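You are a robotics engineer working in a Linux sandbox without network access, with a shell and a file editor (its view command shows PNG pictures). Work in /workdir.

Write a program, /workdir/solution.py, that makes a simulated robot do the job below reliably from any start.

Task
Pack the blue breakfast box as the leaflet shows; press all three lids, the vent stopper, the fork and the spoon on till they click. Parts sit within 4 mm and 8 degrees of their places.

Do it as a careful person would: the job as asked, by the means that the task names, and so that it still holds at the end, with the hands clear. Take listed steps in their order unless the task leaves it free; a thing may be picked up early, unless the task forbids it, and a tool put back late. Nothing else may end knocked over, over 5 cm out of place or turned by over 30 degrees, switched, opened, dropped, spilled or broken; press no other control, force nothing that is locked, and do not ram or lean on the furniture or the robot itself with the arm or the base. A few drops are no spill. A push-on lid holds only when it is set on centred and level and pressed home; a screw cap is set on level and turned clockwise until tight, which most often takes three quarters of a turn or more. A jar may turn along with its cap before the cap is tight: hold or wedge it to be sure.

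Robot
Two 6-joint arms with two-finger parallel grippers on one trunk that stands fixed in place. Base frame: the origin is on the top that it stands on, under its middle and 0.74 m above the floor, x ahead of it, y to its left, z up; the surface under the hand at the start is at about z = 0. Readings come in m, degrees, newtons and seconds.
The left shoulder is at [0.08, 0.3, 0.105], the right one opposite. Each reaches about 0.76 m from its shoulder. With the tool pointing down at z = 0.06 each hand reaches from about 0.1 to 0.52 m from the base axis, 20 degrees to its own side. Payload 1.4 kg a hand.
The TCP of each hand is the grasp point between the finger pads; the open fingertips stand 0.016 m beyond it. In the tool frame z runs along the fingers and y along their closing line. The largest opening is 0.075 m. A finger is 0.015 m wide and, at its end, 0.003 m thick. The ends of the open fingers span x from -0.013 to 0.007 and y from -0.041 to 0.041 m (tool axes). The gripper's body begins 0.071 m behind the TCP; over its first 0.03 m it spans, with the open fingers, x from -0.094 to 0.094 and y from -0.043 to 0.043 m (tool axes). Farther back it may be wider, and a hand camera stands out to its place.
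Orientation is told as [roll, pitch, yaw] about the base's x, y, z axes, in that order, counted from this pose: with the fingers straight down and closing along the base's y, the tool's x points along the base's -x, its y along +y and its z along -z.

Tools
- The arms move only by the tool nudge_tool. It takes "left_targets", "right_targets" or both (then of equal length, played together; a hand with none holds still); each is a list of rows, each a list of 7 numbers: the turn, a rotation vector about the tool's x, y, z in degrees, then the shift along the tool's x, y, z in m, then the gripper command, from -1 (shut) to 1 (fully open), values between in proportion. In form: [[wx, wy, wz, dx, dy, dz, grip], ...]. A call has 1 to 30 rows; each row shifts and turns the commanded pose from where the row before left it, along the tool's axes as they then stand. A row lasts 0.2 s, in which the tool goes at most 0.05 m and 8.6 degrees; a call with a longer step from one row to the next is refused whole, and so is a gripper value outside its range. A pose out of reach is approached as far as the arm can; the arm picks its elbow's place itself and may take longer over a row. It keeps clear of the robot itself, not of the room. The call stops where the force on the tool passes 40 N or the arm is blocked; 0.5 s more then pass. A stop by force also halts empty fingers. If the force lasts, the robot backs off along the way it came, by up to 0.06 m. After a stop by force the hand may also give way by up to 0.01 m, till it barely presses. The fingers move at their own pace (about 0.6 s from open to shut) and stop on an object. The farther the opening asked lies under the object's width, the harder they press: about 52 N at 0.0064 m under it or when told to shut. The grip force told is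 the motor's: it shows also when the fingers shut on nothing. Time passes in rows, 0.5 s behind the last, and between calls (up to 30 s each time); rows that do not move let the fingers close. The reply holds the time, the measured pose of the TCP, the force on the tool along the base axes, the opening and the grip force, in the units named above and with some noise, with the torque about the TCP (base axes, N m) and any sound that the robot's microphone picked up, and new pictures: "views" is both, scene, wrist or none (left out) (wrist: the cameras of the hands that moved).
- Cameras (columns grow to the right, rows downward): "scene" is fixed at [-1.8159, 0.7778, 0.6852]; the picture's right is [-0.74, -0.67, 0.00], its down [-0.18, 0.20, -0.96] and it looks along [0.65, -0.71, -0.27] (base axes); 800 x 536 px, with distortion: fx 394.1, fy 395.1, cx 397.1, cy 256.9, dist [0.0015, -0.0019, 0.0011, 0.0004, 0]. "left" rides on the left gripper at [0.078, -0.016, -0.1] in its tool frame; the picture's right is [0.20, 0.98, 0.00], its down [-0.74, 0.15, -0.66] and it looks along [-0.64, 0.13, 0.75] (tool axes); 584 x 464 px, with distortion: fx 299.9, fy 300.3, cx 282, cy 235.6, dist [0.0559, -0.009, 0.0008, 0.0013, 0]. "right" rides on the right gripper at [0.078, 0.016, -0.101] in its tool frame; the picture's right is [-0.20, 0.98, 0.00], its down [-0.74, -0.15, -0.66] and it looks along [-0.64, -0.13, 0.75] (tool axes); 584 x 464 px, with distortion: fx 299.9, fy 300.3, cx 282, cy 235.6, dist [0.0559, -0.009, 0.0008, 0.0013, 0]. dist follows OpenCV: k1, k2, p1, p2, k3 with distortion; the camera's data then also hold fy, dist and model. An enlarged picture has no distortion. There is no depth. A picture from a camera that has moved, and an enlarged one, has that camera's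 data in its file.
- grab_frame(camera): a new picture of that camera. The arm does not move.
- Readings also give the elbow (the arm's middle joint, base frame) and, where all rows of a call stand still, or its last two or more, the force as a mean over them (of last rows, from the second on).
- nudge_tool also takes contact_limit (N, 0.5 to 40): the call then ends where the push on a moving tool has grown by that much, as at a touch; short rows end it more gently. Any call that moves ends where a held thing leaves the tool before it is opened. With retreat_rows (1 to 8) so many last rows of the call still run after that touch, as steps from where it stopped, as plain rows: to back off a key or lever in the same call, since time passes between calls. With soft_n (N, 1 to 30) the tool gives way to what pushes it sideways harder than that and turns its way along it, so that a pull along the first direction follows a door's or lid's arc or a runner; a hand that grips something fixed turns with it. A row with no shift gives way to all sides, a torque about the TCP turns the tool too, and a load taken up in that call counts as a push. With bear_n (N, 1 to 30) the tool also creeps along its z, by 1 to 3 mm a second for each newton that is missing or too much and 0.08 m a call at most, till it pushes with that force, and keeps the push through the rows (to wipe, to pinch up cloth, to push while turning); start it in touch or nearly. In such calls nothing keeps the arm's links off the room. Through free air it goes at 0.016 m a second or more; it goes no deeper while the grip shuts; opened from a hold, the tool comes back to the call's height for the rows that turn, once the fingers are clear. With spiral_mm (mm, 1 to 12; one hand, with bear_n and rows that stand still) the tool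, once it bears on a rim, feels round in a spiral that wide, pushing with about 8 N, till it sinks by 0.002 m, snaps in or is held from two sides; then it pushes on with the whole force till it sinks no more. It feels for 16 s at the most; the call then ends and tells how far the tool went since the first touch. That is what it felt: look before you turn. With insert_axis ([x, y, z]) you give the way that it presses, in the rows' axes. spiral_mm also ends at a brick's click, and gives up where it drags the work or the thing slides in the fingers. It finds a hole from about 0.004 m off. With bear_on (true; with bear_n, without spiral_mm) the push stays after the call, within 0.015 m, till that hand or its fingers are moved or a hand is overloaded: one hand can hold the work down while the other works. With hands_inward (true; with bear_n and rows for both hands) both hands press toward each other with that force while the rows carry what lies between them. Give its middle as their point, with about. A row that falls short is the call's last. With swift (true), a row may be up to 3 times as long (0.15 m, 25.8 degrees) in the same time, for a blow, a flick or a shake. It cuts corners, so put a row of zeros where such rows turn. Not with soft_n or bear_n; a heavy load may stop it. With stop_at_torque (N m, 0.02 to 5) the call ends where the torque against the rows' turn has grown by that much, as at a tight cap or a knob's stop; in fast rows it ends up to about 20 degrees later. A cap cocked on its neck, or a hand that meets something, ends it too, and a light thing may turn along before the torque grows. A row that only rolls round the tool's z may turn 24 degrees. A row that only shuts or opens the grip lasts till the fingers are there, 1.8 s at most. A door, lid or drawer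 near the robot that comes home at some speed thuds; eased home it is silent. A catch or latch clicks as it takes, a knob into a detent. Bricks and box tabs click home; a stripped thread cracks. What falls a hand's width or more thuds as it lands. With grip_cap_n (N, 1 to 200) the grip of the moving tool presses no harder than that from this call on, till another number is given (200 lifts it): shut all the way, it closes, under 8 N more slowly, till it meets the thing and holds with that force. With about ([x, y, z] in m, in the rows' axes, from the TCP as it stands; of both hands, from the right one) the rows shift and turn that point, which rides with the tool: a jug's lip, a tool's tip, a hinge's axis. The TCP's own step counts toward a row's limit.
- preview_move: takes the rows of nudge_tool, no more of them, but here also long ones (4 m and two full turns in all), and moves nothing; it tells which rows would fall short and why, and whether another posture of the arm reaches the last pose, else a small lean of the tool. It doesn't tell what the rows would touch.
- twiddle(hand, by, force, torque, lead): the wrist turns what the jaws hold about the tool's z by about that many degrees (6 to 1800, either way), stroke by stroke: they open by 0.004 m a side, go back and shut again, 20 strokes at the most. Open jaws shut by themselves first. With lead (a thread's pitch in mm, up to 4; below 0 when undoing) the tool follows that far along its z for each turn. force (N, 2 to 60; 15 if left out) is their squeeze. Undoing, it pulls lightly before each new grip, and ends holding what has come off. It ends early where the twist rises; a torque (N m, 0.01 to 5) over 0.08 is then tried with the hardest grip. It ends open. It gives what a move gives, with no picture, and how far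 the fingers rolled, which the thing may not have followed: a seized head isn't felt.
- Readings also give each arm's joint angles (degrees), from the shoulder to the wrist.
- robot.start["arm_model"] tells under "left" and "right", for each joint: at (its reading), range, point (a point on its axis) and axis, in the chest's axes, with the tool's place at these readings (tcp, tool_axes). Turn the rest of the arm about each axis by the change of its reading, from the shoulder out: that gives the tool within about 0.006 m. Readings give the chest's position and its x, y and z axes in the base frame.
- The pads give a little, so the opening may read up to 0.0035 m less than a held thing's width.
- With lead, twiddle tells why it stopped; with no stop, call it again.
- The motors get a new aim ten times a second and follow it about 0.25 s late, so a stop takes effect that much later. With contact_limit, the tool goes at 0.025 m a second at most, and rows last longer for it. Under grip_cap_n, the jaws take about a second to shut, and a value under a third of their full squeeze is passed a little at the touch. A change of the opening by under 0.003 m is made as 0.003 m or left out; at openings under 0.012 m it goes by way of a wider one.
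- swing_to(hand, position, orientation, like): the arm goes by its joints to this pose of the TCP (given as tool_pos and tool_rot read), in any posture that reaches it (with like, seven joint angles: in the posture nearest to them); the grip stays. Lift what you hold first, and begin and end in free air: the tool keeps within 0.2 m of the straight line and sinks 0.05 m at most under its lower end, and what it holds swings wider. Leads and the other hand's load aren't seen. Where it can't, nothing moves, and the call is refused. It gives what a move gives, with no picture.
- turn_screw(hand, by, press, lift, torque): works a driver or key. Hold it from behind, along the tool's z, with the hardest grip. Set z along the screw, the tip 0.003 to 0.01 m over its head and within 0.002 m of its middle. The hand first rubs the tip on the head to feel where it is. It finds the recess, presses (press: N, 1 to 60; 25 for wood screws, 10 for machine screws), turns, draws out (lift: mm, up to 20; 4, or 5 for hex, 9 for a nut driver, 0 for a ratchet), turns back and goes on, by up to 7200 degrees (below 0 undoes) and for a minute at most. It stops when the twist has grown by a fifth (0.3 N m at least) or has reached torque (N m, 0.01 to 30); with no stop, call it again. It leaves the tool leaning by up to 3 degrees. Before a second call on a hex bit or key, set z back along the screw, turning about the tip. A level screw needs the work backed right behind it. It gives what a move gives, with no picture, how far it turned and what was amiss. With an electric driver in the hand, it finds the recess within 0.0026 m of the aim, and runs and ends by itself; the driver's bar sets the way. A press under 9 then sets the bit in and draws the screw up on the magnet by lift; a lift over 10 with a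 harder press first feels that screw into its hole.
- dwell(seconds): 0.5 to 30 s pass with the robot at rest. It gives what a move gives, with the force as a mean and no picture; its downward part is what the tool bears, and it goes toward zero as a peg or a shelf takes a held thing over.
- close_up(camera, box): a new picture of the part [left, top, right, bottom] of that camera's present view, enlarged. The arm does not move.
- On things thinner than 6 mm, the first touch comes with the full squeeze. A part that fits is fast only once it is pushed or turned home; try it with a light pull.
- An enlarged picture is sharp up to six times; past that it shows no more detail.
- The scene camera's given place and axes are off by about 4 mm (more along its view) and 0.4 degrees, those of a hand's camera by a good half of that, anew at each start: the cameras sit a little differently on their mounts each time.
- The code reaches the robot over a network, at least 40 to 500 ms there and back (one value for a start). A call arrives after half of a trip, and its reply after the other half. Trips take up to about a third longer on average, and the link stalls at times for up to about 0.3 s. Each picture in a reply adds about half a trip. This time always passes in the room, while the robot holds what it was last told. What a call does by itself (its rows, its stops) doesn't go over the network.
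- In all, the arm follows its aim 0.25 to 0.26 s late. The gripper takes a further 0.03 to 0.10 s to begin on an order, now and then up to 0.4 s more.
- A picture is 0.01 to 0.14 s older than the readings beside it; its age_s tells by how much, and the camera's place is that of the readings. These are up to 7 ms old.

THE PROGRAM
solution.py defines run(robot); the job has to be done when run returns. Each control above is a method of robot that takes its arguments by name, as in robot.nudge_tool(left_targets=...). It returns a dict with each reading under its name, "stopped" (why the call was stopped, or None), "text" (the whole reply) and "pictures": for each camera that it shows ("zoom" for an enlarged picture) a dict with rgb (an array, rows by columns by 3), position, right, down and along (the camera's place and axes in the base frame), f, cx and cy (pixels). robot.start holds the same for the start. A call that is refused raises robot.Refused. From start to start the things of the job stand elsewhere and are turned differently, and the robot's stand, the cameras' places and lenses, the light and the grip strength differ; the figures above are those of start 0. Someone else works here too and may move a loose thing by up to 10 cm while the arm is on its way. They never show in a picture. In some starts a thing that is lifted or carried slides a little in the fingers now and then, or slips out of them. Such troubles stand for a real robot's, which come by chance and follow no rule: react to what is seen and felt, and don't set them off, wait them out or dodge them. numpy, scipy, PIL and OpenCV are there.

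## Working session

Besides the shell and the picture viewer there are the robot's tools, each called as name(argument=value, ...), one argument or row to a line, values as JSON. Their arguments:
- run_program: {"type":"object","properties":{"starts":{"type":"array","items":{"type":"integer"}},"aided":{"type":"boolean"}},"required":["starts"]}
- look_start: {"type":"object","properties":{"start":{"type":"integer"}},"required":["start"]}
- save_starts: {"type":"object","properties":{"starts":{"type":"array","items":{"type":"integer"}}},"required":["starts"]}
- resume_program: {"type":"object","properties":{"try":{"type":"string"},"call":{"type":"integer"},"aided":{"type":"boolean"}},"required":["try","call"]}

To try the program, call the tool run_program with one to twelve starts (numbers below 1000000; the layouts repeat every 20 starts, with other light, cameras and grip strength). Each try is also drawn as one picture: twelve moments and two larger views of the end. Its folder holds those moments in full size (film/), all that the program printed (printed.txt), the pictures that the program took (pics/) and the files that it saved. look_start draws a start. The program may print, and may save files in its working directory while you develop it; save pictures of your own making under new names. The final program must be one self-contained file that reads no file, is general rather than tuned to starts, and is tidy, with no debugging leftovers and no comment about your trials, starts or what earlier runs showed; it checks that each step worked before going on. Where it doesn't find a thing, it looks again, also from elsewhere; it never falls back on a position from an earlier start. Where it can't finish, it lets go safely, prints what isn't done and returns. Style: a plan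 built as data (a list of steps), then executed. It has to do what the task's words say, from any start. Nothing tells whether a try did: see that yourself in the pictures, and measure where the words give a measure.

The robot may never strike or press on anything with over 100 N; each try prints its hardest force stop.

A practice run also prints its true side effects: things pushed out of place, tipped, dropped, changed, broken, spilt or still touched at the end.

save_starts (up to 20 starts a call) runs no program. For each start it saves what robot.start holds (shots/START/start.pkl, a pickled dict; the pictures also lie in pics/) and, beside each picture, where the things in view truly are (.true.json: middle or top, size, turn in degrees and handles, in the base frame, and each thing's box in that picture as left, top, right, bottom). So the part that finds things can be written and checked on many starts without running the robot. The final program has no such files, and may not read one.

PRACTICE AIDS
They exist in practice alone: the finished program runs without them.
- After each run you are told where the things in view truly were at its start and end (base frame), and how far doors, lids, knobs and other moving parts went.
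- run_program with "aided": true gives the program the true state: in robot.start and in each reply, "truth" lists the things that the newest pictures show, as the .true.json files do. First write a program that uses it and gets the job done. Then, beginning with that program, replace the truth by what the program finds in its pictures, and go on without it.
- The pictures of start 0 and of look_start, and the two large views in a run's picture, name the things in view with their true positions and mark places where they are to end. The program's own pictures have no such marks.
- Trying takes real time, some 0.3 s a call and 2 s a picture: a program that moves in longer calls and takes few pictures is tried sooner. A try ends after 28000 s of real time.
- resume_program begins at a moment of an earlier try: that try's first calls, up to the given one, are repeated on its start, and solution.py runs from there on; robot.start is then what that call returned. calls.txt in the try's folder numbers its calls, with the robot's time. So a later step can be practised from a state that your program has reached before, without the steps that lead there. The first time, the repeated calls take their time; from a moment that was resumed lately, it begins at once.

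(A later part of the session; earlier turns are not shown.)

```bash
cd /workdir; cat src/i_holds.py; cat src/d_parts.py
```

```text
# ---------------------------------------------------------- choosing a hold

PITCHES = np.radians([0, -10, 10, -20, 20, -30, 30, -40, 40, -45, 45, -50, 50])
ROUND = np.arange(24) * 15 * DEG
HOVER, PLAY, ASIDE = 60 * MM, 3 * MM, 10 * MM
RELAY, STEEP = 1.5, 0.57
OUTLINE = np.vstack([PALM.skin(40 * MM), BRACKET.corners[:8]])
PROFILE = np.vstack([OUTLINE, np.unique(FINGERS[0].corners * [1, 0, 1], axis=0)])


@dataclass
class Carry:
    """How an arm takes a part somewhere: the part's pose when gripped, the tool's pose on it, and its pose after.

    Close to the robot, the shutting fingers may first draw the part aside to where it is gripped.
    """
    cost: float
    arm: Arm
    start: np.ndarray
    hold: np.ndarray
    width: float
    seat: np.ndarray
    relay: bool


@cache
def holds(kind, tipped):
    """The poses of the tool on a part, with the width and the cost of each."""
    found, rolls = [], np.radians(kind.rolls)
    for rest, grips in list(zip(kind.rests, kind.grips.values()))[:None if tipped else 1]:
        for (rank, (tip, line, width)), flip, pitch, roll in product(enumerate(grips), (0, HALF), PITCHES, rolls):
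            low_corner = shift(np.clip(pitch / (20 * DEG), -1, 1) * 4 * MM, 0, -16 * MM)
            deeper = shift(z=-abs(np.sin(roll)) * width * MM / 2)
            tips = shift(*np.array(tip) * MM) @ deeper @ spin(2, line * DEG + flip)
            found.append((inverse(rest) @ tips @ DOWN @ spin(0, roll) @ spin(1, pitch) @ low_corner,
                          (width + 25 * abs(roll)) * MM, 0.1 * (rank > 0) + abs(roll) / (4 * DEG)))
    return [np.array(column) for column in zip(*found)]


def alike(kind, T):
    """The poses that are as good as T."""
    return T @ spin(2, np.arange(0, WHOLE - 0.01, kind.period) if kind.period else ROUND)


def reach_cost(arm, tools, rise):
    """The cost of coming down on each tool pose from rise above; inf where the joints can't."""
    cost = np.full(tools.shape[:-2], np.inf)
    steep = (tools[..., 2, 2] < -STEEP) & (np.abs(tools[..., 2, 1]) < 0.45)
    tools = tools[steep]
    low, high, hover = (arm.margin(arm.model.joints(shift(z=z) @ tools)) for z in (0, rise, HOVER))
    margin, (shoulder, pole) = np.minimum(low, high), arm.berth(tools)
    awkward = ((np.arccos(np.clip(-tools[:, 2, 2], -1, 1)) / (25 * DEG)) ** 2 + 0.6 * ramp(tools[:, 2, 0], 0, -0.5)
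               + 2 * ramp(margin, 12 * DEG, 0) ** 2 + (hover < 3 * DEG)
               + 3 * ramp(shoulder, 0.18, 0.135) ** 2 + 2 * ramp(pole, 0.16, 0.13))
    cost[steep] = np.where((margin > 3 * DEG) & (shoulder > 0.12), awkward, np.inf)
    return cost


def strain(arm, tools, openings, rise, shapes):
    """The cost of reaching each tool pose, and of the little room that the hand has there."""
    flat, openings = tools.reshape(-1, 4, 4), np.broadcast_to(openings, tools.shape[:-2]).ravel()
    _, first, back = np.unique(flat.reshape(-1, 16).round(4) + 0.0, axis=0, return_index=True, return_inverse=True)
    cost = reach_cost(arm, flat[first], rise)
    able = np.flatnonzero(np.isfinite(cost))
    for some in np.array_split(able, len(able) // 40 + 1) if len(able) else ():
        skin = arm.skin(arm.model.joints(flat[first[some]]), openings[first[some]])
        on_the_way = np.hstack([skin[:, 2 * len(FINGER_SKIN):] + z * MM * UP for z in (6, 13, 22, 35)])
        room = np.minimum(gaps(skin, shapes, 8 * MM), gaps(on_the_way, shapes, 12 * MM) - 4 * MM)
        cost[some] += np.where(room > 0, 3 * ramp(room, 4 * MM, 0) ** 2 + 0.4 * ramp(room, 8 * MM, 4 * MM), np.inf)
    return cost[back].reshape(tools.shape[:-2])


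@dataclass
class Site:
    """A place of a part, given by its alike poses, and the cost of each hold there: by arm, pose and hold."""
    ways: np.ndarray
    costs: np.ndarray

    @cached_property
    def asked(self):
        """The holds about which the robot has been asked."""
        return np.zeros(self.costs.shape, bool)

    @property
    def least(self):
        return self.costs.min(1)


class Planner:
    """Finds the best next carry of a part: to one of its goals, or else to a spot on the way there.

    A spot serves to change the arm or the hold, or to stand up a part that lies on its side.
    """

    def __init__(self, world, arms, thing, goals, rise):
        self.world, self.arms, self.thing = world, arms, thing
        self.tipped = thing.kind.rest_of(thing.pose) > 0
        self.holds, self.widths, self.ranks = holds(thing.kind, self.tipped)
        self.holder = next((arm for arm in arms if arm.held), None)
        if self.holder:
            self.holds = np.vstack([self.holds, [inverse(self.holder.in_hand)]])
            self.widths, self.ranks = np.r_[self.widths, self.holder.gripped], np.r_[self.ranks, 0]
        self.start = self.in_hand() if self.holder else self.at_rest()
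        self.goal = self.site(goals, (-0.75 if thing.kind.shut else 0.5) * MM, rise, world.shapes(thing))
        upward = (goals[:, None] @ self.holds)[..., 2, :3]
        self.goal.costs += np.where(upward[..., 0] < -0.55, np.inf, 6 * ramp(upward[..., 2], -0.82, -0.7))

    def site(self, ways, play, rise, shapes, extra=0.0):
        tools = ways[:, None] @ self.holds
        extra = extra + self.ranks + 4 * (headroom(self.world.clutter * CLUTTER, apply(tools, OUTLINE)) < 0)
        costs = [strain(arm, tools, self.widths + 2 * play, rise, shapes) + extra for arm in self.arms]
        return Site(ways, np.array(costs))

    def in_hand(self):
        """The site of a part that is held, with no hold but the present one."""
        costs = np.full((len(self.arms), 1, len(self.holds)), np.inf)
        costs[self.arms.index(self.holder), 0, -1] = 0
        return Site(self.thing.pose[None], costs)

    def at_rest(self):
        """The site where the part lies; holds that would catch another thing between the fingers are ruled out."""
        thing, world = self.thing, self.world
        ways, boxed = alike(thing.kind, thing.pose), world.over_box(thing.middle, 0)
        cramped = not boxed and self.arms[0].cramped(shift(*thing.middle) @ DOWN)
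        asides = np.repeat([0, ASIDE, -ASIDE] if cramped and thing.kind.stable else [0], len(ways))
        ways = np.resize(ways, (len(asides), 4, 4)) @ np.array([shift(y=aside) for aside in asides])
        asides = np.abs(asides[:, None])
        play, rise = (MM, HOVER) if boxed else (PLAY, HOVER / 2)
        site = self.site(ways, asides + play, rise, world.shapes(), asides / ASIDE)
        jaws = np.array([block((-5 * MM, 5 * MM), np.linspace(-0.5, 0.5, 25) * w, (0, 15 * MM)) for w in self.widths])
        jaws = apply(site.ways[:, None] @ self.holds, jaws)
        caught = gaps(np.concatenate(jaws), world.screens(thing, thing.parent), 1 * MM, table=False) < 0
        site.costs[:, caught.reshape(jaws.shape[:2])] = np.inf
        return site

    def avoid(self, carry):
        """Makes picks like that of a failed carry cost more."""
        apart = inverse(carry.start @ carry.hold) @ self.start.ways[:, None] @ self.holds
        angles = np.arccos(np.clip((np.trace(apart, axis1=2, axis2=3) - 2) / 2, -1, 1))
        near = norm(apart[..., :3, 3]) < 0.05
        self.start.costs[self.arms.index(carry.arm)] += 2.5 * ramp(angles, 90 * DEG, 0) * near

    def spread(self, first, spots):
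        """The cost of getting from a site to each spot, by way of others; all are given by the costs of their holds."""
        held = first
        for _ in range(1 + 2 * self.tipped):
            there = (spots + held).min((1, 2)) + RELAY
            held = np.minimum(first, (spots + there[:, None, None]).min(0))
        return there

    def detour(self, T):
        """The cost of how far a spot lies out of the way."""
        start, goal, spot = self.thing.pose[:2, 3], self.goal.ways[0, :2, 3], T[..., :2, 3]
        return norm(spot - start) + norm(spot - goal) - norm(goal - start)

    def spots(self):
        """The most promising sites for setting the part down."""
        thing, kind, relief = self.thing, self.thing.kind, self.world.relief(self.thing)
        poses, rough = [], []
        for rest in range(len(kind.rests) if self.tipped and not kind.period else 1):
            free = self.world.spots(thing, kind.rests[rest])
            free = free[np.argsort(norm(free[:, :2, 3] - self.goal.ways[0, :2, 3]))[:600 + 1200 * self.tipped]]
            poses.append(free[np.random.default_rng(0).permutation(len(free))[:150]])
            tools = np.array([alike(kind, T)[::1 if kind.period else 2] for T in poses[-1]])[:, :, None] @ self.holds
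            down = tools[..., 2, 2] < -STEEP
            tools[down] *= (headroom(relief, apply(tools[down], PROFILE)) > 0.5 * MM)[:, None, None]
            extra = self.ranks + self.detour(poses[-1])[:, None]
            rough.append(np.stack([reach_cost(arm, tools, HOVER).min(1) + extra for arm in self.arms], axis=1))
        through = sum(self.spread(end.least, np.vstack(rough)) for end in (self.start, self.goal))
        chosen = [some[i] for some, costs in zip(poses, np.split(through, np.cumsum([len(p) for p in poses])))
                  for i in np.argsort(costs)[:6] if np.isfinite(costs[i])]
        return [self.site(alike(kind, T), PLAY, HOVER, self.world.shapes(thing), self.detour(T)) for T in chosen]

    def choose(self, tightness, direct=True):
        """The best carry whose two ends the robot allows, if there is one."""
        ends, spots = [self.goal] * direct, None
        while True:
            first, last = self.start.least, self.goal.least
            handy = (first + last).min() < first.min() + last.min() + 2 * RELAY
            if spots is None and not (direct and handy) and not self.thing.parent and self.thing.kind.stable:
                spots = self.spots()
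                ends += spots
            if not ends:
                return None
            onward = np.r_[[0] * direct, self.spread(last, np.array([s.least for s in spots])) if spots else []]
            totals = np.array([first + end.least + cost for end, cost in zip(ends, onward)])
            if not np.isfinite(totals.min()):
                return None
            end, arm, hold = np.unravel_index(totals.argmin(), totals.shape)
            poses = []
            for site in (self.start, ends[end]):
                way = site.costs[arm, :, hold].argmin()
                if not (site is self.start and self.holder or site.asked[arm, way, hold]):
                    tools = site.ways[:, None] @ self.holds
                    same = (np.abs(tools - tools[way, hold]) < [0.1, 0.1, 0.1, 6 * MM]).all((2, 3))
                    site.costs[arm][same & ~site.asked[arm]] += tightness(self.arms[arm], tools[way, hold])
                    site.asked[arm] |= same
                    break
                poses.append(site.ways[way])
            else:
                return Carry(totals.min(), self.arms[arm], poses[0], self.holds[hold], self.widths[hold],
                             poses[1], ends[end] is not self.goal)


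def slab(length, width, radius, low, high, steps=4):
    return prism(ring(length, width, radius, 0, steps=steps), low, high)


def plate(length):
    """A divider's plate, with its chamfered corners."""
    side = ((length / 2 - 2, 0), (length / 2, 2), (length / 2, 43.6), (length / 2 - 2, 45.6))
    return np.array([(x, sign * y, z) for x in (-1.5, 1.5) for sign in (1, -1) for y, z in side])


@cache
def sandwich(width):
    return Shape([np.vstack([slab(96.8, width, 5, 1.5, 29.5, 2), slab(93.8, width - 3, 4, 0, 31, 2)])], smooth=True)


def mirrored(*solids):
    """The solids and their mirror images in y."""
    return [np.array(solid, float) * [1, side, 1] for solid in solids for side in (1, -1)]


def cuts(*levels):
    """A finger's solids from its (z, back, thickness) levels."""
    faces = [block((back, 7), (0, thickness), [z]) for z, back, thickness in levels]
    return [np.vstack(pair) for pair in zip(faces, faces[1:])]


FINGER = cuts((16, -6, 3), (-15, -33, 8.5), (-38, -54, 20), (-44, -76, 24), (-60, -98, 36), (-85, -98, 45))
FINGERS = [Shape([solid * [1, side, 1] for solid in FINGER]) for side in (1, -1)]
PALM = Shape([block((-92, 10), (-60, 60), (-100, -65))], spacing=8)
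BRACKET = Shape([block((-75, 98), (-43, 43), (-125, -85)), block((-80, -5), (-38, 38), (-205, -125))], spacing=10)
LINK = Shape([lathe((80, 0), (80, 130), steps=8)], spacing=50)
TIP = np.vstack([block((-5.6, 5.55), (37.5, 40.25), [14.75]), block((-27.6, 5.8), (37.6, 44.5), [-10.25])])
FINGERTIPS = Shape(mirrored(TIP), spacing=1.0, keep=lambda a, b: max(a[2], b[2]) > 0)


def hand_shapes(tool, opening):
    return [(FINGERS[0], tool @ shift(y=opening / 2)), (FINGERS[1], tool @ shift(y=-opening / 2)), (PALM, tool)]


BOX_CORNER = np.array([(88, 59.2), (90, 61.6), (95.6, 56), (93.2, 54)])
BOX = Shape([block((-93, 93), (-59, 59), (0, 4)), block((93.2, 95.6), (-56, 56), (0, 56)),
             block((-95.6, -93.2), (-56, 56), (0, 56)), block((89.5, 94), (-5.5, 5.5), (0, 52)),
             *mirrored(block((-90, 90), (59.2, 61.6), (0, 56)), block((14.5, 25.5), (55.5, 60), (0, 52)),
                       prism(BOX_CORNER, 0, 56), prism(BOX_CORNER * [-1, 1], 0, 56))],
            outline=[slab(191.2, 123.2, 8, 14, 56)], mouth=ring(186.4, 118.4, 5.6, 56), spacing=4,
            keep=lambda a, b: max(a[2], b[2]) > 50)
LONG_DIVIDER = Shape([plate(116), *mirrored(block((0, 5.5), (2, 5), (0, 45)))], outline=[plate(116)])
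SHORT_DIVIDER = Shape([plate(70)])
POT = Shape([lathe((38.2, 0), (42.1, 2), (42.3, 35.8))], loops=[oval(38, 38, 35.8)])
POT_LID = Shape([lathe((48.3, 0), (48.3, 9.5), (47.8, 10.1), (46.8, 10.3))], loops=[oval(43.5, 43.5, 0)])
SANDWICH = sandwich(43.3)
FORK_PRINT = np.array([(-68.5, -3.3), (19, -3.3), (35.2, -12.2), (42, -12.2),
                       (42, 12.2), (35.2, 12.2), (19, 3.3), (-68.5, 3.3)])
LID_PLATE = slab(199.1, 131.3, 8.5, 0, 11.1)
BOX_LID = Shape([LID_PLATE, bar((-30, 30), (-6, 6), (10, 31), 1),
                 *mirrored(*(block((x - 3, x + 3), (33.7, 52.3), (11, 22)) for x in (-57, 12)))], outline=[LID_PLATE],
                loops=[oval(48.8, 29.6, 11.1, 43.9, 43), np.c_[FORK_PRINT - [0, 43], [11.1] * 8],
                       oval(8.8, 8.8, 11.1, 74, steps=12)])
STOPPER = Shape([lathe((18.4, 5), (18.4, 15), (17.2, 16.4), (14.4, 17)), lathe((8, 0), (8, 5), steps=12)], spacing=1.5)
STEM = bar((-68.5, 20), (-6, 6), (0, 9), 0.8)
FORK = Shape([STEM, prism(np.vstack(mirrored([(19, 5, 0), (35.5, 12.2, 0), (68.5, 11, 0)])), 2.5, 6.5)],
             smooth=True, spacing=2.5, keep=lambda a, b: min(a[0], b[0]) < 60)
SPOON = Shape([STEM, np.vstack([oval(48.5, 30, 8.5, 44), oval(48.5, 30, 7, 44), oval(29, 18, 2, 44)])],
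              smooth=True, spacing=2.5)
BOARD = Shape([slab(300, 300, 15, 0, 10)], spacing=8, smooth=True)
LEAFLET = Shape([np.vstack([block((-96.5, 96.5), (-210, 210), [0]), block((44, 50), (-210, 210), [265])])], spacing=10)
HOLDER = Shape([block((-9, 9), (-5, 5), (0, 16))])
RAIL = Shape([block((-3, 3), (-32, 32), (-8, 0))])
POLE = Shape([lathe((120, 0), (120, 90), steps=12), lathe((90, 0), (90, 600), steps=12)], spacing=20)
FOOT = Shape([block((-45, 45), (-105, 105), (0, 22)), block((-45, 45), (-45, 45), (0, 120))], spacing=10)


UPRIGHT, LEANING, ON_SIDE, OVER = (0, 0, 0), (0, 44, 0), (0, 90, 0), (180, 0, 0)


@dataclass(eq=False)
class Kind:
    """What things of one kind have in common; lengths in mm and angles in degrees.

    period: the turn after which it is the same, in rad (0 if round).
    floor, level: the usual height of its underside, and the height over that at which it is looked for.
    grips: for each way that it can lie: the fingertips' place, their closing line's turn from y, and the width there.
    squeeze: the grip's most force in N.
    shut: for a soft thing, the opening that the fingers are shut to.
    lean: how far it may lean.
    reach: how far from a first guess its edges are looked for.
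    marks: pairs of points that differ in lightness unless it is half a turn off.
    stands: the fixtures that it rests in at first.
    rolls: how far the closing line may slope.
    sure: the match below which it is looked at more closely.
    sway: how far it may swing in the fingers when it slides.
    """
    shape: Shape
    period: float
    floor: float
    level: float
    grips: dict = field(default_factory=lambda: {UPRIGHT: []})
    squeeze: float = 200
    shut: float = 0
    lean: float = 0.3
    reach: float = 12
    marks: tuple = ()
    stands: tuple = ()
    rolls: tuple = (0,)
    sure: float = 0.5
    sway: float = 10

    @cached_property
    def rests(self):
        """Its poses on a floor, upright first."""
        rests = [turn(np.radians(side)) @ shift(z=-self.shape.middle[2]) for side in self.grips]
        return [shift(z=-apply(T, self.shape.corners)[:, 2].min()) @ T for T in rests]

    @property
    def stable(self):
        """Whether it stands on its own."""
        return np.ptp(self.shape.corners, axis=0)[:2].min() > 10 * MM

    @property
    def portable(self):
        return bool(self.grips[UPRIGHT])

    def period_at(self, rest):
        """The turn about the vertical after which it is the same, when it lies in this way."""
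        return self.period if abs(rest[2, 2]) > 0.9 else WHOLE

    def tilts(self, T):
        """How far a pose is tilted from each of the rests."""
        ups = np.array([rest[2, :3] for rest in self.rests])
        return np.arccos((ups @ T[2, :3]).clip(-1, 1)) if self.period else np.abs(np.arccos(ups[:, 2]) - lean_of(T))

    def rest_of(self, T):
        """The number of the rest that is nearest to a pose."""
        return int(self.tilts(T).argmin())


def round_grips(width, upright, lying, over, along=0):
    """Grips across a round thing, from the height of the fingertips for each way that it lies."""
    return {UPRIGHT: [((0, 0, upright), 0, width)], ON_SIDE: [((along, 0, lying), 0, width)],
            OVER: [((0, 0, over), 0, width)]}


def streak(start, end, aside):
    """Points along a line, each paired with one beside it."""
    line = np.linspace(start, end, 8)
    return np.stack([line, line + aside], axis=1) * MM


HALF, WHOLE = np.pi, 2 * np.pi
SLOTS = [streak((91, 0, 25), (91, 0, 50), (0, aside, 0)) for aside in (14, -14)] + [
    streak((20, y, 25), (20, y, 50), (aside, 0, 0)) for y in (-57, 57) for aside in (14, -14)]
RIBS = [streak((3.5, y, 45), (5, y, 45), (0, 4 * y, 0)) for y in (-3.5, 3.5)] + [
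    streak((5.7, y, 10), (5.7, y, 40), (0, 3, 0)) for y in range(-9, 9, 3)]
PRINTS = [streak((30, 43, 11), (58, 43, 11), (0, -21, 0)), streak((72, 0, 11), (76, 0, 11), (0, 12, 0))]
CUTLERY_GRIPS = {UPRIGHT: [((-20, 0, z), 0, 12) for z in (0, 3)]}
RAILS = [(RAIL, shift(x * MM)) for x in (-55, 15)]
KINDS = {
    'leaflet': Kind(LEAFLET, HALF, 0, 0, reach=25),
    'board': Kind(BOARD, HALF / 2, 0, 10),
    'box': Kind(BOX, WHOLE, 0, 40, marks=SLOTS),
    'long divider': Kind(LONG_DIVIDER, WHOLE, 10, 45, {UPRIGHT: [((0, y, 31), 90, 3) for y in (-22, 22)]}, reach=3,
                         marks=RIBS, stands=[(HOLDER, shift(y=y * MM)) for y in (-35, 35)], sure=1),
    'short divider': Kind(SHORT_DIVIDER, HALF, 10, 45, {UPRIGHT: [((0, y, 31), 90, 3) for y in (0, -10, 10)]}, reach=3,
                          stands=[(HOLDER, shift(y=y * MM)) for y in (-21, 21)], sure=1),
    'pot': Kind(POT, 0, 5, 20, round_grips(41, 23, 16, 20), 10, lean=8, sure=0.85),
    'pot lid': Kind(POT_LID, 0, 5, 7, round_grips(48, 3.5, 19, 3.5), lean=8, sure=0.8),
    'sandwich': Kind(SANDWICH, HALF, 5, 25, {UPRIGHT: [((x, 0, 21), 0, 43) for x in (0, -10, 10)]}, 2, 38, lean=8,
                     rolls=(0, -8, 8, -16, 16)),
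    'box lid': Kind(BOX_LID, WHOLE, 8, 10, {UPRIGHT: [((0, 0, 15), 0, 12)]}, lean=4, marks=PRINTS),
    'stopper': Kind(STOPPER, 0, 2, 12, round_grips(18, 8, 4.5, 8.5, 2.5) | {LEANING: [((1.7, 0, 6.5), 0, 18)]},
                    lean=8, reach=8, sure=1, sway=0.5),
    'fork': Kind(FORK, WHOLE, 18, 5, CUTLERY_GRIPS, lean=1, stands=RAILS),
    'spoon': Kind(SPOON, WHOLE, 18, 5, CUTLERY_GRIPS, lean=1, stands=RAILS),
}
```

```bash
cd /workdir; cat src/j_skills.py; cat src/k_plan.py
```

```text
# -------------------------------------------------------------------- skills

SURVEY = np.radians([(8, 16, 83, 79, -33, 97), (7, -33, 125, 79, -36, 90), (-30, -24, 127, 75, -36, 87),
                     (-86, -48, 129, 73, -40, 91), (-25, -45, 127, 69, 36, -98), (-14, 6, 80, 79, 39, -93),
                     (22, -6, 87, 80, 36, -85), (108, -47, 128, 66, 36, -100)])
QUARTERS = block((0.15, 0.4), (0.05, 0.45), [0.02])
PARK = np.radians([65, -3, 85, 84, 0, 0])
TRIALS = [(0, 0, 15), (0, 8, 8), (0, -8, 8), *product((0, 3, -3), (0, 3, -3), [3])]


def note(*words):
    pass


def corners(shape, T):
    return apply(T, block(*zip(shape.low, shape.high)))


def stray(shape, T, seat):
    """How far a part at T is off its seat: the most that any of its corners is aside, and its height."""
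    turned = inverse(seat) @ T
    off = corners(shape, turned) - corners(shape, np.eye(4)) if shape.radius > 0.035 else turned[None, :3, 3]
    return norm(off[:, :2]).max(), off[:, 2].mean()


class Packer:
    """Carries out the steps with both arms."""

    def __init__(self, robot):
        self.arms = [Arm(robot, hand) for hand in MIRROR]
        self.world = World(THINGS)

    def other(self, arm):
        return self.arms[arm is self.arms[0]]

    def obstacles(self, arm):
        return self.world.shapes(arm.held) + self.other(arm).shapes()

    def travel(self, arm, q, alone=True):
        """Moves an arm to a posture, as a rule after parking the other one."""
        if arm.margin(q) < -10 * DEG:
            raise Setback('a pose is out of reach')
        if alone:
            self.park(self.other(arm))
        if np.abs(q - arm.q).max() > 1 * DEG:
            stopped = arm.follow(arm.route(q, self.obstacles(arm)))
            if stopped:
                arm.rise(HOVER / 2)
                raise Setback(stopped)
        if alone and norm(arm.tool[:3, 3] - arm.model.tool(q)[:3, 3]) > 25 * MM:
            raise Setback('the arm fell short')

    def park(self, arm):
        if np.abs(PARK * MIRROR[arm.hand] - arm.q).max() > 5 * DEG:
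            self.travel(arm, PARK * MIRROR[arm.hand], alone=False)

    def survey(self):
        """Looks over the table with each arm, calibrates the arms, and finds the things."""
        sets = []
        for arm in self.arms:
            sets.append([])
            for q in SURVEY * MIRROR[arm.hand]:
                arm.follow(np.linspace(arm.q, q, int(np.abs(q - arm.q).max() / 0.1) + 2)[1:])
                sets[-1].append(arm.look())
        calibrate(sets)
        self.world.fixtures = [(POLE, self.arms[0].model.foot)] + [
            (FOOT, arm.model.foot @ shift(*arm.model.chain.base[:2])) for arm in self.arms]
        self.world.survey(sum(sets, []))

    def vantages(self, arm, point, slant, distance, avoid=(), demerit=None):
        """Up to three postures, best first, in which the camera sees the point at about this slant and distance."""
        q, cameras = arm.stances
        away = cameras[:, :3, 3] - point
        local = -np.einsum('nji,nj->ni', cameras[:, :3, :3], away)
        aside = norm((local[:, :2] / local[:, 2:].clip(1e-3) - [0, -0.42]) / [0.3, 0.17])
        cost = (aside ** 4 + ((np.arccos(unit(away)[:, 2]) - slant) / (12 * DEG)) ** 2
                + (3 * np.log(norm(away) / distance)) ** 2 + 0.5 * np.abs(q - arm.q).max(1))
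        other = self.other(arm).shapes() + list(avoid)
        middles = [apply(T, shape.middle)[0] for shape, T in other]
        cost += 12 * ramp(cdist(cameras[:, :3, 3], middles).min(1), 0.28, 0.15)
        best = np.argsort(cost)[:200 if demerit else 60]
        room = np.minimum(gaps(arm.skin(q[best], OPEN), self.world.shapes(), 0.05) + 0.03,
                          gaps(arm.skin(q[best], OPEN), other, 0.08, table=False))
        found = []
        for _, i in sorted((cost[i] + 40 * (0.08 - gap) + (demerit(cameras[i, :3, 3]) if demerit else 0), i)
                           for i, gap in zip(best, room) if gap > 0.05):
            if len(found) < 3 and all(norm(away[i] - away[j]) > 0.1 for j in found):
                found.append(i)
        return list(q[found])

    def guess(self, thing, slack=3.0):
        tilted = thing.kind.tilts(thing.pose).min() > 2 * DEG and not thing.parent
        colour = self.world.tint(thing, thing.pose)
        return Guess(thing.kind.shape, colour, thing.pose, doubt(4 if tilted else 0.3, slack, slack, 1))

    def accept(self, thing, guess):
        """Takes a measured pose over if the fit was good; gives its match, or else 0."""
        note('sight', thing.name, twist(shift(*-thing.middle) @ guess.pose @ inverse(thing.pose) @ shift(*thing.middle)), guess)
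        good = merit(guess) > 0.3 and (guess.match > 0.55 or guess.shape.radius < 0.1)
        if good and thing.kind.shape.radius > 0.1:
            self.world.move(thing, guess.pose)
        elif good:
            thing.pose = guess.pose
        return good * guess.match

    def sight(self, thing, views, slacks=(3, 10)):
        """Measures a thing near where it should be, farther out if it fits badly there; gives 0 if it is not there."""
        guesses = []
        for slack in slacks:
            if not guesses or guesses[-1].match < 0.92:
                guesses.append(self.guess(thing, slack))
                fit(views, guesses[-1:], self.world.screens(thing), min(slack + 2, thing.kind.reach) * MM)
        return self.accept(thing, max(guesses, key=lambda guess: merit(guess) + 0.03 * (guess is guesses[0])))

    def examine(self, thing):
        """Looks at a part closely from several sides, to tell how it lies; tells whether it is there."""
        arm = min((arm for arm in self.arms if not arm.held), key=lambda arm: arm.reach_to(thing.middle))
        arm.opening, views, screens = OPEN, [], self.world.screens(thing)

        def demerit(eye):
            hidden = any(shape.hides_at(T, eye, thing.middle, 5 * MM)[0] for shape, T in screens)
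            return 10 * hidden + sum(8 * (unit(eye - thing.middle) @ unit(v.eye - thing.middle)) ** 6 for v in views)

        for _ in range(3):
            for q in self.vantages(arm, thing.middle, 45 * DEG, 0.22, demerit=demerit)[:1]:
                self.travel(arm, q)
                views.append(arm.look(corners(thing.kind.shape, thing.pose)))
        guess = self.world.orient(thing, views)
        if merit(guess) > 0.35:
            thing.pose, thing.doubtful = self.world.way_round(thing, guess.pose, views), False
        return not thing.doubtful

    def find(self, thing):
        """Looks for a thing that is not where it was, from more and more places."""
        note('find', thing.name)
        views, refuted = [], []
        last = np.r_[(0.3, 0) if thing.pose is None else thing.middle[:2], 0.02]
        arms = sorted((arm for arm in self.arms if not arm.held), key=lambda arm: arm.reach_to(last))
        rounds = [(arms[0], last)] + [(arm, None) for arm in arms]
        rounds += [(arm, point * [1, MIRROR[arm.hand][0], 1]) for arm in arms for point in QUARTERS]
        for arm, point in rounds:
            arm.opening = OPEN
            for q in SURVEY * MIRROR[arm.hand] if point is None else self.vantages(arm, point, 20 * DEG, 0.3):
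                self.travel(arm, q)
                views.append(arm.look())
                before, alone = thing.pose, len(self.world.family(thing)) == 1
                while len(views) > 1 and self.world.search([thing], views, refuted):
                    note('found', thing.pose[:3, 3] * 1000, lean_of(thing.pose) / DEG)
                    thing.doubtful = alone and thing.kind.portable
                    if not thing.doubtful or self.examine(thing):
                        thing.lost = False
                        return
                    refuted.append(thing.middle)
                    thing.pose = before
        raise DeadEnd(f'the {thing.name} is not to be seen')

    def tightness(self, arm, T):
        """Asks the robot about a tool pose that is close to its own body."""
        if not arm.cramped(T):
            return 0
        self.park(self.other(arm))
        return arm.tightness(T)

    def plan(self, thing, goals, rise, failed, direct=True):
        """The next carry of a part, unlike those that failed; unless direct, it ends on a free spot."""
        planner = Planner(self.world, self.arms, thing, goals, rise)
        for carry in failed:
            planner.avoid(carry)
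        carry = planner.choose(self.tightness, direct)
        note('carry', thing.name, carry and (carry.arm.hand, round(float(carry.cost), 1), 'relay' * carry.relay, *(int(np.arccos(-(T @ carry.hold)[2, 2]) / DEG + 0.5) for T in (carry.start, carry.seat))))
        return carry

    def pick(self, carry, thing):
        """Closes in on a part, sighting it on the way, and grips it."""
        arm, box = carry.arm, self.world['box']
        marks = [thing.parent.base] if thing.parent else [thing]
        if not thing.parent and self.world.over_box(thing.middle) and not self.world['box lid'].parent:
            marks.insert(0, box)
        aside, tool = carry.start[:3, 3] - thing.pose[:3, 3], carry.start @ carry.hold
        arm.opening, thing.pose = OPEN, shift(*-aside) @ carry.start
        top = max(apply(t.pose, t.kind.shape.corners)[:, 2].max() for t in [thing] + marks)
        clear = top - (tool @ TIPS)[2, 3] + 10 * MM
        self.travel(arm, arm.model.joints(arm.above(tool, max(HOVER * ramp(tool[2, 0], -0.8, -0.4), clear + 15 * MM))))
        for low in (False, True):
            view = arm.look()
            for mark in marks:
                if not self.sight(mark, [view]):
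                    arm.rise(HOVER * low)
                    mark.lost = True
                    raise Setback(f'the {mark.name} is not where it was')
            tool = shift(*aside) @ thing.pose @ carry.hold
            arm.opening = arm.roomiest(tool, carry.width + 2 * norm(aside), self.world.shapes(thing))
            if not low:
                arm.plumb(shift(z=clear) @ tool, 8 * MM, grip_cap_n=thing.kind.squeeze)
        left = arm.lower(tool, clear - 6 * MM)
        note('down', left * 1000, twist(inverse(tool) @ arm.tool), aside * 1000)
        if left > 4 * MM:
            arm.rise(HOVER)
            raise Setback(f'the fingers did not get round the {thing.name}')
        if not arm.clasp(thing.kind, tool, carry.width):
            arm.grip(max(arm.reading('width') + 5 * MM, carry.width + 2 * PLAY))
            arm.rise(HOVER)
            thing.lost, thing.parent = True, None
            raise Setback(f'the {thing.name} is not in the hand')
        self.world.take(thing)
        arm.held, arm.in_hand, arm.gripped = thing, inverse(carry.hold), carry.width
        arm.in_hand[[0, 2], 3] = (inverse(arm.tool) @ thing.pose)[[0, 2], 3]

    def let_go(self, arm, rise):
        thing, arm.held = arm.held, None
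        thing.pose = arm.tool @ arm.in_hand
        arm.grip(arm.roomiest(arm.tool, arm.gripped, self.world.shapes(thing)))
        arm.rise(rise)

    def post_watcher(self, arm, T):
        """Puts the other hand's camera where it sees the held part from a new side, with the tool at T."""
        watcher, shape = self.other(arm), arm.held.kind.shape
        points = apply(T @ arm.in_hand, shape.points[::1 + len(shape.points) // 60])
        middle, hand = points.mean(0), hand_shapes(T, arm.gripped) + [(BRACKET, T)]
        own = unit((T @ arm.model.mount)[:3, 3] - middle)

        def demerit(eye):
            hidden = np.any([part.hides_at(at, eye, points, 3 * MM * (part is PALM)) for part, at in hand], axis=0)
            return 8 * hidden.mean() + 4 * (unit(eye - middle) @ own).clip(0) ** 4

        slant = (40 if shape is BOX_LID else 55) * DEG
        for q in self.vantages(watcher, middle, slant, 0.38, arm.shapes(arm.model.joints(T)), demerit)[:1]:
            watcher.opening = OPEN
            self.travel(watcher, q, alone=False)
            return watcher

    def watch(self, watcher, mark, *others):
        """The watcher's view, set right by a mark whose pose is known; None if the mark does not show."""
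        holder = self.other(watcher)
        view = watcher.look(np.vstack([corners(t.kind.shape, t.pose) for t in (mark, *others)]))
        view.load = [(shape, T) for shape, T in holder.shapes() if shape is not holder.held.kind.shape]
        fits = []
        for x, y, reach in TRIALS:
            if all(guess.match < 0.85 for guess, _ in fits):
                guess, moved = self.guess(mark, 0.1), copy(view)
                guess.doubt /= 5
                moved.place(view.camera @ shift(x * MM, y * MM))
                fit([moved], [guess], self.world.screens(mark), reach * MM, [moved])
                fits.append((guess, moved))
        guess, moved = max(fits, key=lambda pair: merit(pair[0]))
        note('watcher', mark.name, twist(shift(*-mark.middle) @ moved.camera @ inverse(view.camera) @ shift(*mark.middle)), *[g for g, _ in fits])
        return moved if guess.match > 0.55 and merit(guess) > 0.4 else None

    def peek(self, arm, base, watcher):
        """Draws the held part away for a moment; gives the pose of what it hid, as seen from the watcher."""
        q = arm.q
        self.travel(arm, arm.lifted(q, 0.7), alone=False)
        view = watcher and self.watch(watcher, base)
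        base.lost = not view
        if base.lost:
            raise Setback(f'the {base.name} is not where it was')
        self.travel(arm, q, alone=False)
        return inverse(view.camera) @ base.pose

    def measure_held(self, arm, views, others, free):
        """Fits the held part, along with other guesses; unless free, it is taken to sit in the hand as it did."""
        thing, tool = arm.held, views[0].tool
        screens = [(shape, T) for shape, T in self.world.screens(thing) if all(shape is not g.shape for g in others)]
        shape = sandwich(round(arm.reading('width') / MM + 0.5)) if thing.kind.shape is SANDWICH else thing.kind.shape
        sway = thing.kind.sway * DEG
        firm = np.r_[0.5 * DEG, 0.3 * sway, 0.5 * DEG, 2 * MM, 0.7 * MM, 1.5 * MM]
        held = Guess(shape, self.world.tint(thing, thing.pose), tool @ arm.in_hand, firm if free else firm / 5, tool)
        fit(views, others + [held], screens, (5 if free else 3) * MM, views[1:])
        note('held', thing.name, twist(inverse(tool) @ held.pose @ inverse(arm.in_hand)), held)
        if free and held.match < 0.85:
            unsure = np.r_[0.7 * DEG, sway, 0.7 * DEG, 6 * MM, 0.7 * MM, 6 * MM]
            slides = [Guess(shape, held.colour, tool @ shift(z=z * MM) @ spin(1, angle) @ arm.in_hand, unsure, tool)
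                      for z, angle in product((3, 10), (-sway, 0, sway))]
            for slid in slides:
                fit(views, [slid], screens + [(g.shape, g.pose) for g in others], 6 * MM)
            held = max([held] + slides, key=lambda guess: merit(guess) + 0.1 * (guess is held))
            note('slid?', twist(inverse(tool) @ held.pose @ inverse(arm.in_hand)), held)
        if merit(held) > 0.35:
            thing.pose, arm.in_hand = held.pose, inverse(tool) @ held.pose

    def line_up(self, arm, parent, watcher, hidden, free):
        """Measures the held part and what it goes to, with both cameras; tells whether that is still there.

        hidden is the pose from peek, if the part hides what it goes to.
        """
        thing, base, views = arm.held, parent.base, [arm.look()]
        if hidden is None:
            self.sight(base, views)
            views += filter(None, [watcher and self.watch(watcher, base, thing)])
            fixed = self.guess(base)
            self.measure_held(arm, views, [fixed], free)
            base.lost = not self.accept(base, fixed)
        else:
            self.measure_held(arm, views, [], free)
            views += filter(None, [self.watch(watcher, thing)])
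            if len(views) > 1:
                self.measure_held(arm, views, [], False)
                self.world.move(base, views[1].camera @ hidden)
        if free and parent is not base and not base.lost:
            self.sight(parent, views, [1])
            note('onto', ('truth', parent, parent.pose, self.world['box']))
        note('at', ('truth', thing, thing.pose, self.world['box']))
        return not base.lost

    def put(self, carry, step):
        """Lowers the held part into its seat, presses it home if it clicks, and lets go; tells whether it went in."""
        arm, thing, parent = carry.arm, carry.arm.held, self.world[step.into]
        clear, meet, seat = step.clear * MM, step.meet * MM, inverse(parent.pose) @ carry.seat

        def above(height=0):
            return shift(z=height) @ parent.pose @ seat @ inverse(arm.in_hand)

        def look(free):
            if not self.line_up(arm, parent, watcher, hidden, free):
                arm.rise(clear + 30 * MM - arm.height_over(above()))
                raise Setback(f'the {parent.base.name} is not where it was')

        self.travel(arm, arm.model.joints(above(clear + 15 * MM)))
        watcher = self.post_watcher(arm, above(meet))
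        arm.grip(arm.opening)
        arm.snapped = False
        for _ in range(3):
            hidden = self.peek(arm, parent, watcher) if thing.kind.shape is BOX_LID else None
            look(True)
            arm.lower(above(meet + 9 * MM), clear - meet - 6 * MM)
            look(meet > 0)
            arm.lower(above(), meet + 6 * MM, meet + 3 * MM)
            self.line_up(arm, parent, watcher, hidden, False)
            parent.base.lost = False
            aside, high = stray(thing.kind.shape, thing.pose, parent.pose @ seat)
            note('down', aside * 1000, high * 1000, arm.height_over(above()) * 1000)
            if step.clicks and not arm.snapped and aside < 2.5 * MM and high < meet + 2.5 * MM:
                arm.press()
                note('pressed', arm.snapped, twist(inverse(above()) @ arm.tool))
            if arm.snapped if step.clicks else aside < 4 * MM and high < 3.5 * MM:
                self.let_go(arm, clear + 10 * MM)
                thing.join(parent, step.pose)
                return True
            arm.rise(clear + 15 * MM - high)
        return False

    def set_down(self, carry):
        """Lays the held part on a free spot."""
        arm, thing = carry.arm, carry.arm.held
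        self.travel(arm, arm.model.joints(arm.above(carry.seat @ inverse(arm.in_hand), HOVER * 0.75)))
        arm.lower(carry.seat @ inverse(arm.in_hand), 5 * MM)
        self.let_go(arm, HOVER)
        thing.pose, thing.doubtful = carry.seat, lean_of(carry.start) > 30 * DEG

    def inspect(self, thing):
        """Looks down on a part that was put in, until it matches well; gives the seat nearest to it."""
        base, sightings = thing.base, []
        arm = min(self.arms, key=lambda arm: arm.reach_to(thing.middle) + norm(arm.tool[:3, 3] - thing.middle) / 4)
        self.park(self.other(arm))
        arm.opening = OPEN
        for q in self.vantages(arm, thing.middle, 5 * DEG, 0.23):
            self.travel(arm, q)
            views = [arm.look()]
            if not self.sight(base, views):
                continue
            if base is thing:
                return thing.pose
            seat = min(alike(thing.kind, base.pose @ thing.seat), key=lambda T: norm(rotvec(inverse(T) @ thing.pose)))
            thing.pose = shift(*(thing.pose - seat)[:2, 3]) @ seat
            if match := self.sight(thing, views):
                note('seated', twist(inverse(seat) @ thing.pose), ('truth', thing, thing.pose, self.world['box']))
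                sightings.append((match, inverse(base.pose) @ thing.pose, inverse(base.pose) @ seat))
                if match > 0.85:
                    break
        if not sightings:
            thing.lost, thing.parent = True, None
            raise Setback(f'the {thing.name} is not in its place')
        thing.pose, seat = base.pose @ max(sightings, key=lambda sighting: sighting[0])[1:]
        return seat

    def adjust(self, thing, seat, failed):
        """Takes a part that is a little off its seat and shifts it there; tells whether there was room for that."""
        carry = self.plan(thing, alike(thing.kind, seat), HOVER, failed)
        if not carry:
            return False
        arm, parent = carry.arm, thing.parent
        offset = inverse(thing.pose) @ seat
        offset = shift(*offset[:2, 3]) @ spin(2, yaw_of(offset) * bool(thing.kind.period))
        offset = inverse(carry.start) @ thing.pose @ offset @ inverse(thing.pose) @ carry.start
        self.pick(carry, thing)
        goal = thing.pose @ offset @ inverse(arm.in_hand)
        arm.rise(4 * MM)
        arm.lower(goal, 2.5 * MM)
        self.let_go(arm, HOVER)
        thing.parent = parent
        return True

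    def in_place(self, step, failed):
        """Whether a part that was put in is where it belongs; if not, it is shifted there."""
        thing = self.world[step.part]
        seat = self.inspect(thing)
        off = twist(inverse(seat) @ thing.pose)
        aside, askew = norm(off[3:5]), abs(off[2]) * bool(thing.kind.period)
        if aside < step.play * MM and askew < 4 * DEG:
            return True
        if not step.loose:
            thing.parent = None
        elif not self.adjust(thing, seat, failed):
            if aside < 4 * MM and askew < 8 * DEG:
                return True
            raise DeadEnd(f'there is no room to shift the {thing.name}')
        return False

    def do(self, step):
        """Carries out a step, trying again after setbacks."""
        thing, parent = self.world[step.part], self.world[step.into]
        failed, refused, stuck = [], False, False
        for _ in range(16):
            carry = None
            try:
                for other in self.world.things.values():
                    if other.lost:
                        self.find(other)
                held = any(arm.held for arm in self.arms)
                goals, rise = alike(thing.kind, parent.pose @ step.pose), (step.clear + 15) * MM
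                aside, high = min(stray(thing.kind.shape, thing.pose, goal) for goal in goals)
                if step.loose and not step.clicks and not held and aside < 10 * MM and abs(high) < 3 * MM:
                    thing.join(parent, step.pose)
                if thing.parent:
                    if self.in_place(step, failed):
                        return
                    continue
                if thing.doubtful and not held and not self.examine(thing):
                    thing.lost = True
                    continue
                carry = refused and held and self.plan(thing, goals, rise, failed, direct=False)
                carry = carry or self.plan(thing, goals, rise, failed)
                if not carry and (held or stuck):
                    raise DeadEnd(f'no hand can take the {thing.name} to its place')
                if not carry:
                    thing.lost = stuck = True
                    continue
                if not held:
                    self.pick(carry, thing)
                    if thing.kind.shut:
                        carry.arm.rise(14 * MM, 0.7 * MM)
                    carry.arm.rise(HOVER - 14 * MM * bool(thing.kind.shut))
                if carry.relay:
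                    self.set_down(carry)
                    thing.doubtful |= refused
                refused = not carry.relay and not self.put(carry, step)
            except Setback as setback:
                note('setback', setback)
                if carry and not thing.lost and not carry.arm.held:
                    failed.append(carry)
        raise DeadEnd(f'the {thing.name} does not go into its place')

    def finish(self):
        """Lays down what a hand still holds, and takes the hands away."""
        for arm in sorted(self.arms, key=lambda arm: not arm.held):
            try:
                if arm.held:
                    carry = self.plan(arm.held, arm.held.pose[None], HOVER, [], False)
                    if carry:
                        self.set_down(carry)
                    else:
                        arm.lower(shift(z=-arm.height_over(np.eye(4))) @ arm.tool)
                        self.let_go(arm, HOVER)
                self.park(arm)
            except Setback as setback:
                print(f'The {arm.hand} arm could not be put away: {setback}.')


# ---------------------------------------------------------------------- plan

@dataclass
class Step:
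    """Seats a part in another; the seat is x, y, z in mm and a turn in degrees.

    clear, meet: how far above its seat it is clear of everything, and first meets what takes it, in mm.
    play: how far aside it may be seen afterwards, in mm.
    loose: whether it can be shifted about afterwards.
    """
    part: str
    into: str
    seat: tuple
    clear: float
    meet: float
    play: float
    loose: bool = False
    clicks: bool = False

    @property
    def pose(self):
        return shift(*np.array(self.seat[:3]) * MM) @ spin(2, self.seat[3] * DEG)


THINGS = [
    ('leaflet', 'leaflet', 'white'), ('one board', 'board', 'grey'), ('other board', 'board', 'grey'),
    ('box', 'box', 'blue'), ('box lid', 'box lid', 'pale'),
    ('long divider', 'long divider', 'pale'), ('short divider', 'short divider', 'pale'),
    ('first sandwich', 'sandwich', 'toast'), ('second sandwich', 'sandwich', 'toast'),
    ('red pot', 'pot', 'red'), ('red pot lid', 'pot lid', 'red'),
    ('green pot', 'pot', 'green'), ('green pot lid', 'pot lid', 'green'),
    ('stopper', 'stopper', 'orange'), ('fork', 'fork', 'orange'), ('spoon', 'spoon', 'orange'),
]

FILLING = [
    Step('long divider', 'box', (20.1, 0, 4, 0), 52, 50, 3.5),
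    Step('short divider', 'box', (57.5, 0, 4, 90), 52, 50, 3.5),
    Step('red pot', 'box', (58, -30.5, 4, 0), 52, 0, 2.9, loose=True),
    Step('green pot', 'box', (58, 30.5, 4, 0), 52, 0, 2.9, loose=True),
    Step('red pot lid', 'red pot', (0, 0, 28, 0), 25, 8, 2.3, loose=True, clicks=True),
    Step('green pot lid', 'green pot', (0, 0, 28, 0), 25, 8, 2.3, loose=True, clicks=True),
    Step('first sandwich', 'box', (-37.5, -27, 5, 0), 51, 0, 2.5, loose=True),
    Step('second sandwich', 'box', (-37.5, 27, 5, 0), 51, 0, 2.5, loose=True),
]
# A step whose part is already in only checks it, and shifts it back if need be.
LAST_LOOK = [replace(step, play=3) for step in FILLING[4:7]]
CLOSING = [
    Step('box lid', 'box', (0, 0, 48.3, 0), 15, 9, 5, clicks=True),
    Step('stopper', 'box lid', (74, 0, 6, 0), 25, 5, 5, clicks=True),
    Step('fork', 'box lid', (0, -43, 15, 0), 20, 7, 5, clicks=True),
    Step('spoon', 'box lid', (0, 43, 15, 0), 20, 7, 5, clicks=True),
]
PLAN = FILLING + LAST_LOOK + CLOSING


def run(robot):
    """Executes the plan, and tells what is left of it if it has to stop."""
    packer, left = Packer(robot), list(PLAN)
    try:
        packer.survey()
        while left:
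            packer.do(left[0])
            left.pop(0)
    except (DeadEnd, Setback, robot.Refused) as reason:
        parts = [step.part for step in left if step is left[0] or not packer.world[step.part].parent]
        print(f'Stopped, as {reason}. Not done:', ', '.join(dict.fromkeys(parts)))
    packer.finish()
```

```bash
cd /workdir; cat dev/exp4.py; cat dev/stub.py; cat dev/rp.py; cat dev/resume.txt; cat dev/slants.py; ls runs | tail -30
```

```text
import numpy as np,pickle
def mk(robot):
    hand='left' if robot.start['left_width']<0.07 else 'right'
    def go(w,dz=0,n=1,**k): return robot.nudge_tool(**{hand+'_targets':[[0,0,0,0,0,dz/1000/n,w/37.5-1]]*n},**k)
    return hand,go,lambda r:'%.1f/%.1f'%(r[hand+'_width']*1000,r[hand+'_gripper_force'])
def once(robot):
    hand,go,f=mk(robot)
    for i in range(4):
        print(f(go(38)),f(go(38)),f(robot.dwell(seconds=1)),f(go(56)),end=' | ')
def again(robot,run,a,b):
    import rec
    calls=rec.load('/workdir/runs/'+run)[1]
    for n in range(a,b+1):
        name,k,r=calls[n-1]; R=getattr(robot,name)(**k)
        if name=='nudge_tool': print(n,'%.1f/%.1f'%(R['left_width']*1000,R['left_gripper_force']),end=' ')
def wall(robot,shifts,n,wide=47,pause=0.5):
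    import time
    hand,go,f=mk(robot); rng=np.random.default_rng(3); at=0; y0=np.array(robot.start[hand+'_tool_pos']); first=True
    for s in shifts:
        if not first: go(38)
        r=robot.nudge_tool(**{hand+'_targets':[[0,0,0,0,(s-at)/1000,0,38/37.5-1]]+[[0]*6+[38/37.5-1]]}); at=s
        print('\nshift',s,((np.array(r[hand+'_tool_pos'])-y0)*1000).round(1),f(r),end=': '); first=False
        for i in range(n):
            time.sleep(pause+rng.uniform(0,0.3)); o=go(wide); robot.dwell(seconds=1); go(38); c=go(38); print(f(c),end=' ')
            if c[hand+'_gripper_force']<0.6 and c[hand+'_width']<0.0392: print('DENT'); go(wide); return
    go(wide); robot.dwell(seconds=3)
def rolls(robot,angles,n,base=56,jit=0):
    import time
    hand,go,f=mk(robot); rng=np.random.default_rng(3); at=0; res={a:[] for a in angles}; weak=[]
    try:
        for i in range(n):
            for a in angles:
                wide=base+rng.uniform(0,jit); go(wide); d=a-at; at=a
                robot.nudge_tool(**{hand+'_targets':[[d/2,0,0,0,0,0,wide/37.5-1]]*2},about=[0,0,0.016])
                time.sleep(rng.uniform(0,0.1)); go(38); c=go(38); w,g=c[hand+'_width']*1000,c[hand+'_gripper_force']; res[a].append(w)
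                weak=(weak+[g+0.8*(w-40)<-0.6])[-3:]
                if weak[-1]: print('weak',i,a,f(c),end=' | ')
                if sum(weak)==3: return
    finally:
        for a in angles: w=np.array(res[a]); print('\n',a,'n',len(w),'<39.8:',(w<39.8).sum(),'<41:',(w<41).sum(),end='')
        go(wide); robot.dwell(seconds=3)
def speeds(robot,hand='right'):
    def go(ws,dz=0,**k): return robot.nudge_tool(**{hand+'_targets':[[0,0,0,0,0,dz/1000*(-1)**i,w/37.5-1] for i,w in enumerate(np.atleast_1d(ws))]},**k)
    W=lambda r:r[hand+'_width']*1000
    for cap in (1,1.5,2,4,7,10):
        out=[]
        for a,b in ((56,38),(50,38),(44,38),(70,10)):
            t=go(a,grip_cap_n=cap)['t']; r=go(b); out.append('%d>%d %.1fs w%.1f'%(a,b,r['t']-t,W(r)))
        print('cap',cap,*out,sep=' | ')
    for cap in (2,200):
        for dz in (0,0.2):
            out=[]
            for n,d in ((1,1),(1,2),(2,1),(4,1),(5,1),(8,0.5),(10,0.5),(14,0.5),(20,0.2)):
                go(60,grip_cap_n=cap); t=go(50)['t']; r=go(50-d*np.arange(1,n+1),dz); out.append('%dx%g %.1fs w%.1f'%(n,d,r['t']-t,W(r)))
            print('cap',cap,'dz',dz,*out,sep=' | ')
    print(go(49)['text'][-300:])
import sys; sys.path.insert(0,'/workdir/dev')
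from wrap import run
"""Replays a run from one of its saved states."""
from base import *
import wrap as W_
def replay(run,state,stop,out=sys.stdout):
    run='/workdir/runs/'+run; robot=rec.Replay(run,stop); robot.n=state; robot.npic=sum(1 for c in robot.calls[:state] if isinstance(c[2],dict) and c[2].get('pictures'))
    robot.start=next(c[2] for c in robot.calls[:state][::-1] if c[0]=='nudge_tool')
    W_.hook(S,robot,out,False); packer,i=W_.undump(S,robot,f'{run}/state_{state}.pkl')
    robot.arms=packer.arms
    return robot,packer,i
def go(packer,i):
    try:
        for step in PLAN[i:]: packer.do(step)
    except (rec.End,DeadEnd) as e: print('end',e)
079_start215 376 1
079_start218 389 1
079_start135 385 1
from base import *
import glob,rec,re,os
out=[]
for d in sorted(glob.glob('/workdir/runs/07[5-9]*_start*')+glob.glob('/workdir/runs/083*_start*')+glob.glob('/workdir/runs/1*_start*')):
    if not os.path.exists(d+'/calls.pkl') or not os.path.exists(d+'/log.txt'): continue
    start,calls=rec.load(d); L=open(d+'/log.txt').read().split('\n'); part=None
    for i,l in enumerate(L):
        m=re.match(r'#\d+/\d+ carry (.*?) (\(|None)',l)
        if m: part=m[1]
        m=re.match(r'#(\d+)/\d+ down \S+ \[',l)
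        if m:
            n=int(m[1]); name,k,r=calls[n-1]
            if name!='nudge_tool': continue
            h='left' if 'left_targets' in k else 'right'; T=read_pose(r,h)
            nxt=' '.join(L[i+1:i+8])
            out.append((abs(np.degrees(np.arcsin(T[2,1]))),d[-12:],n,part,r[h+'_width']*1000,r[h+'_ft_force'][2],'setback' in nxt))
print(len(out),[ (t,sum(o[0]>t for o in out)) for t in (5,8,10,13,16,20)])
for o in sorted(out)[::-1][:32]: print('%.0f'%o[0],*o[1:4],'w%.0f'%o[4],'Fz',o[5],'SETBACK'*o[6])
087_start222
088_start222
089_start222
090_start222
091_start222
092_start222
093_start222
094_start222
095_start222
096_start222
097_start222
098_start222
099_start222
100_start222
101_start240
101_start241
101_start242
101_start243
101_start244
101_start245
101_start246
101_start247
101_start248
101_start249
101_start250
101_start251
102_start249
102_start250
103_start249
104_start250
```

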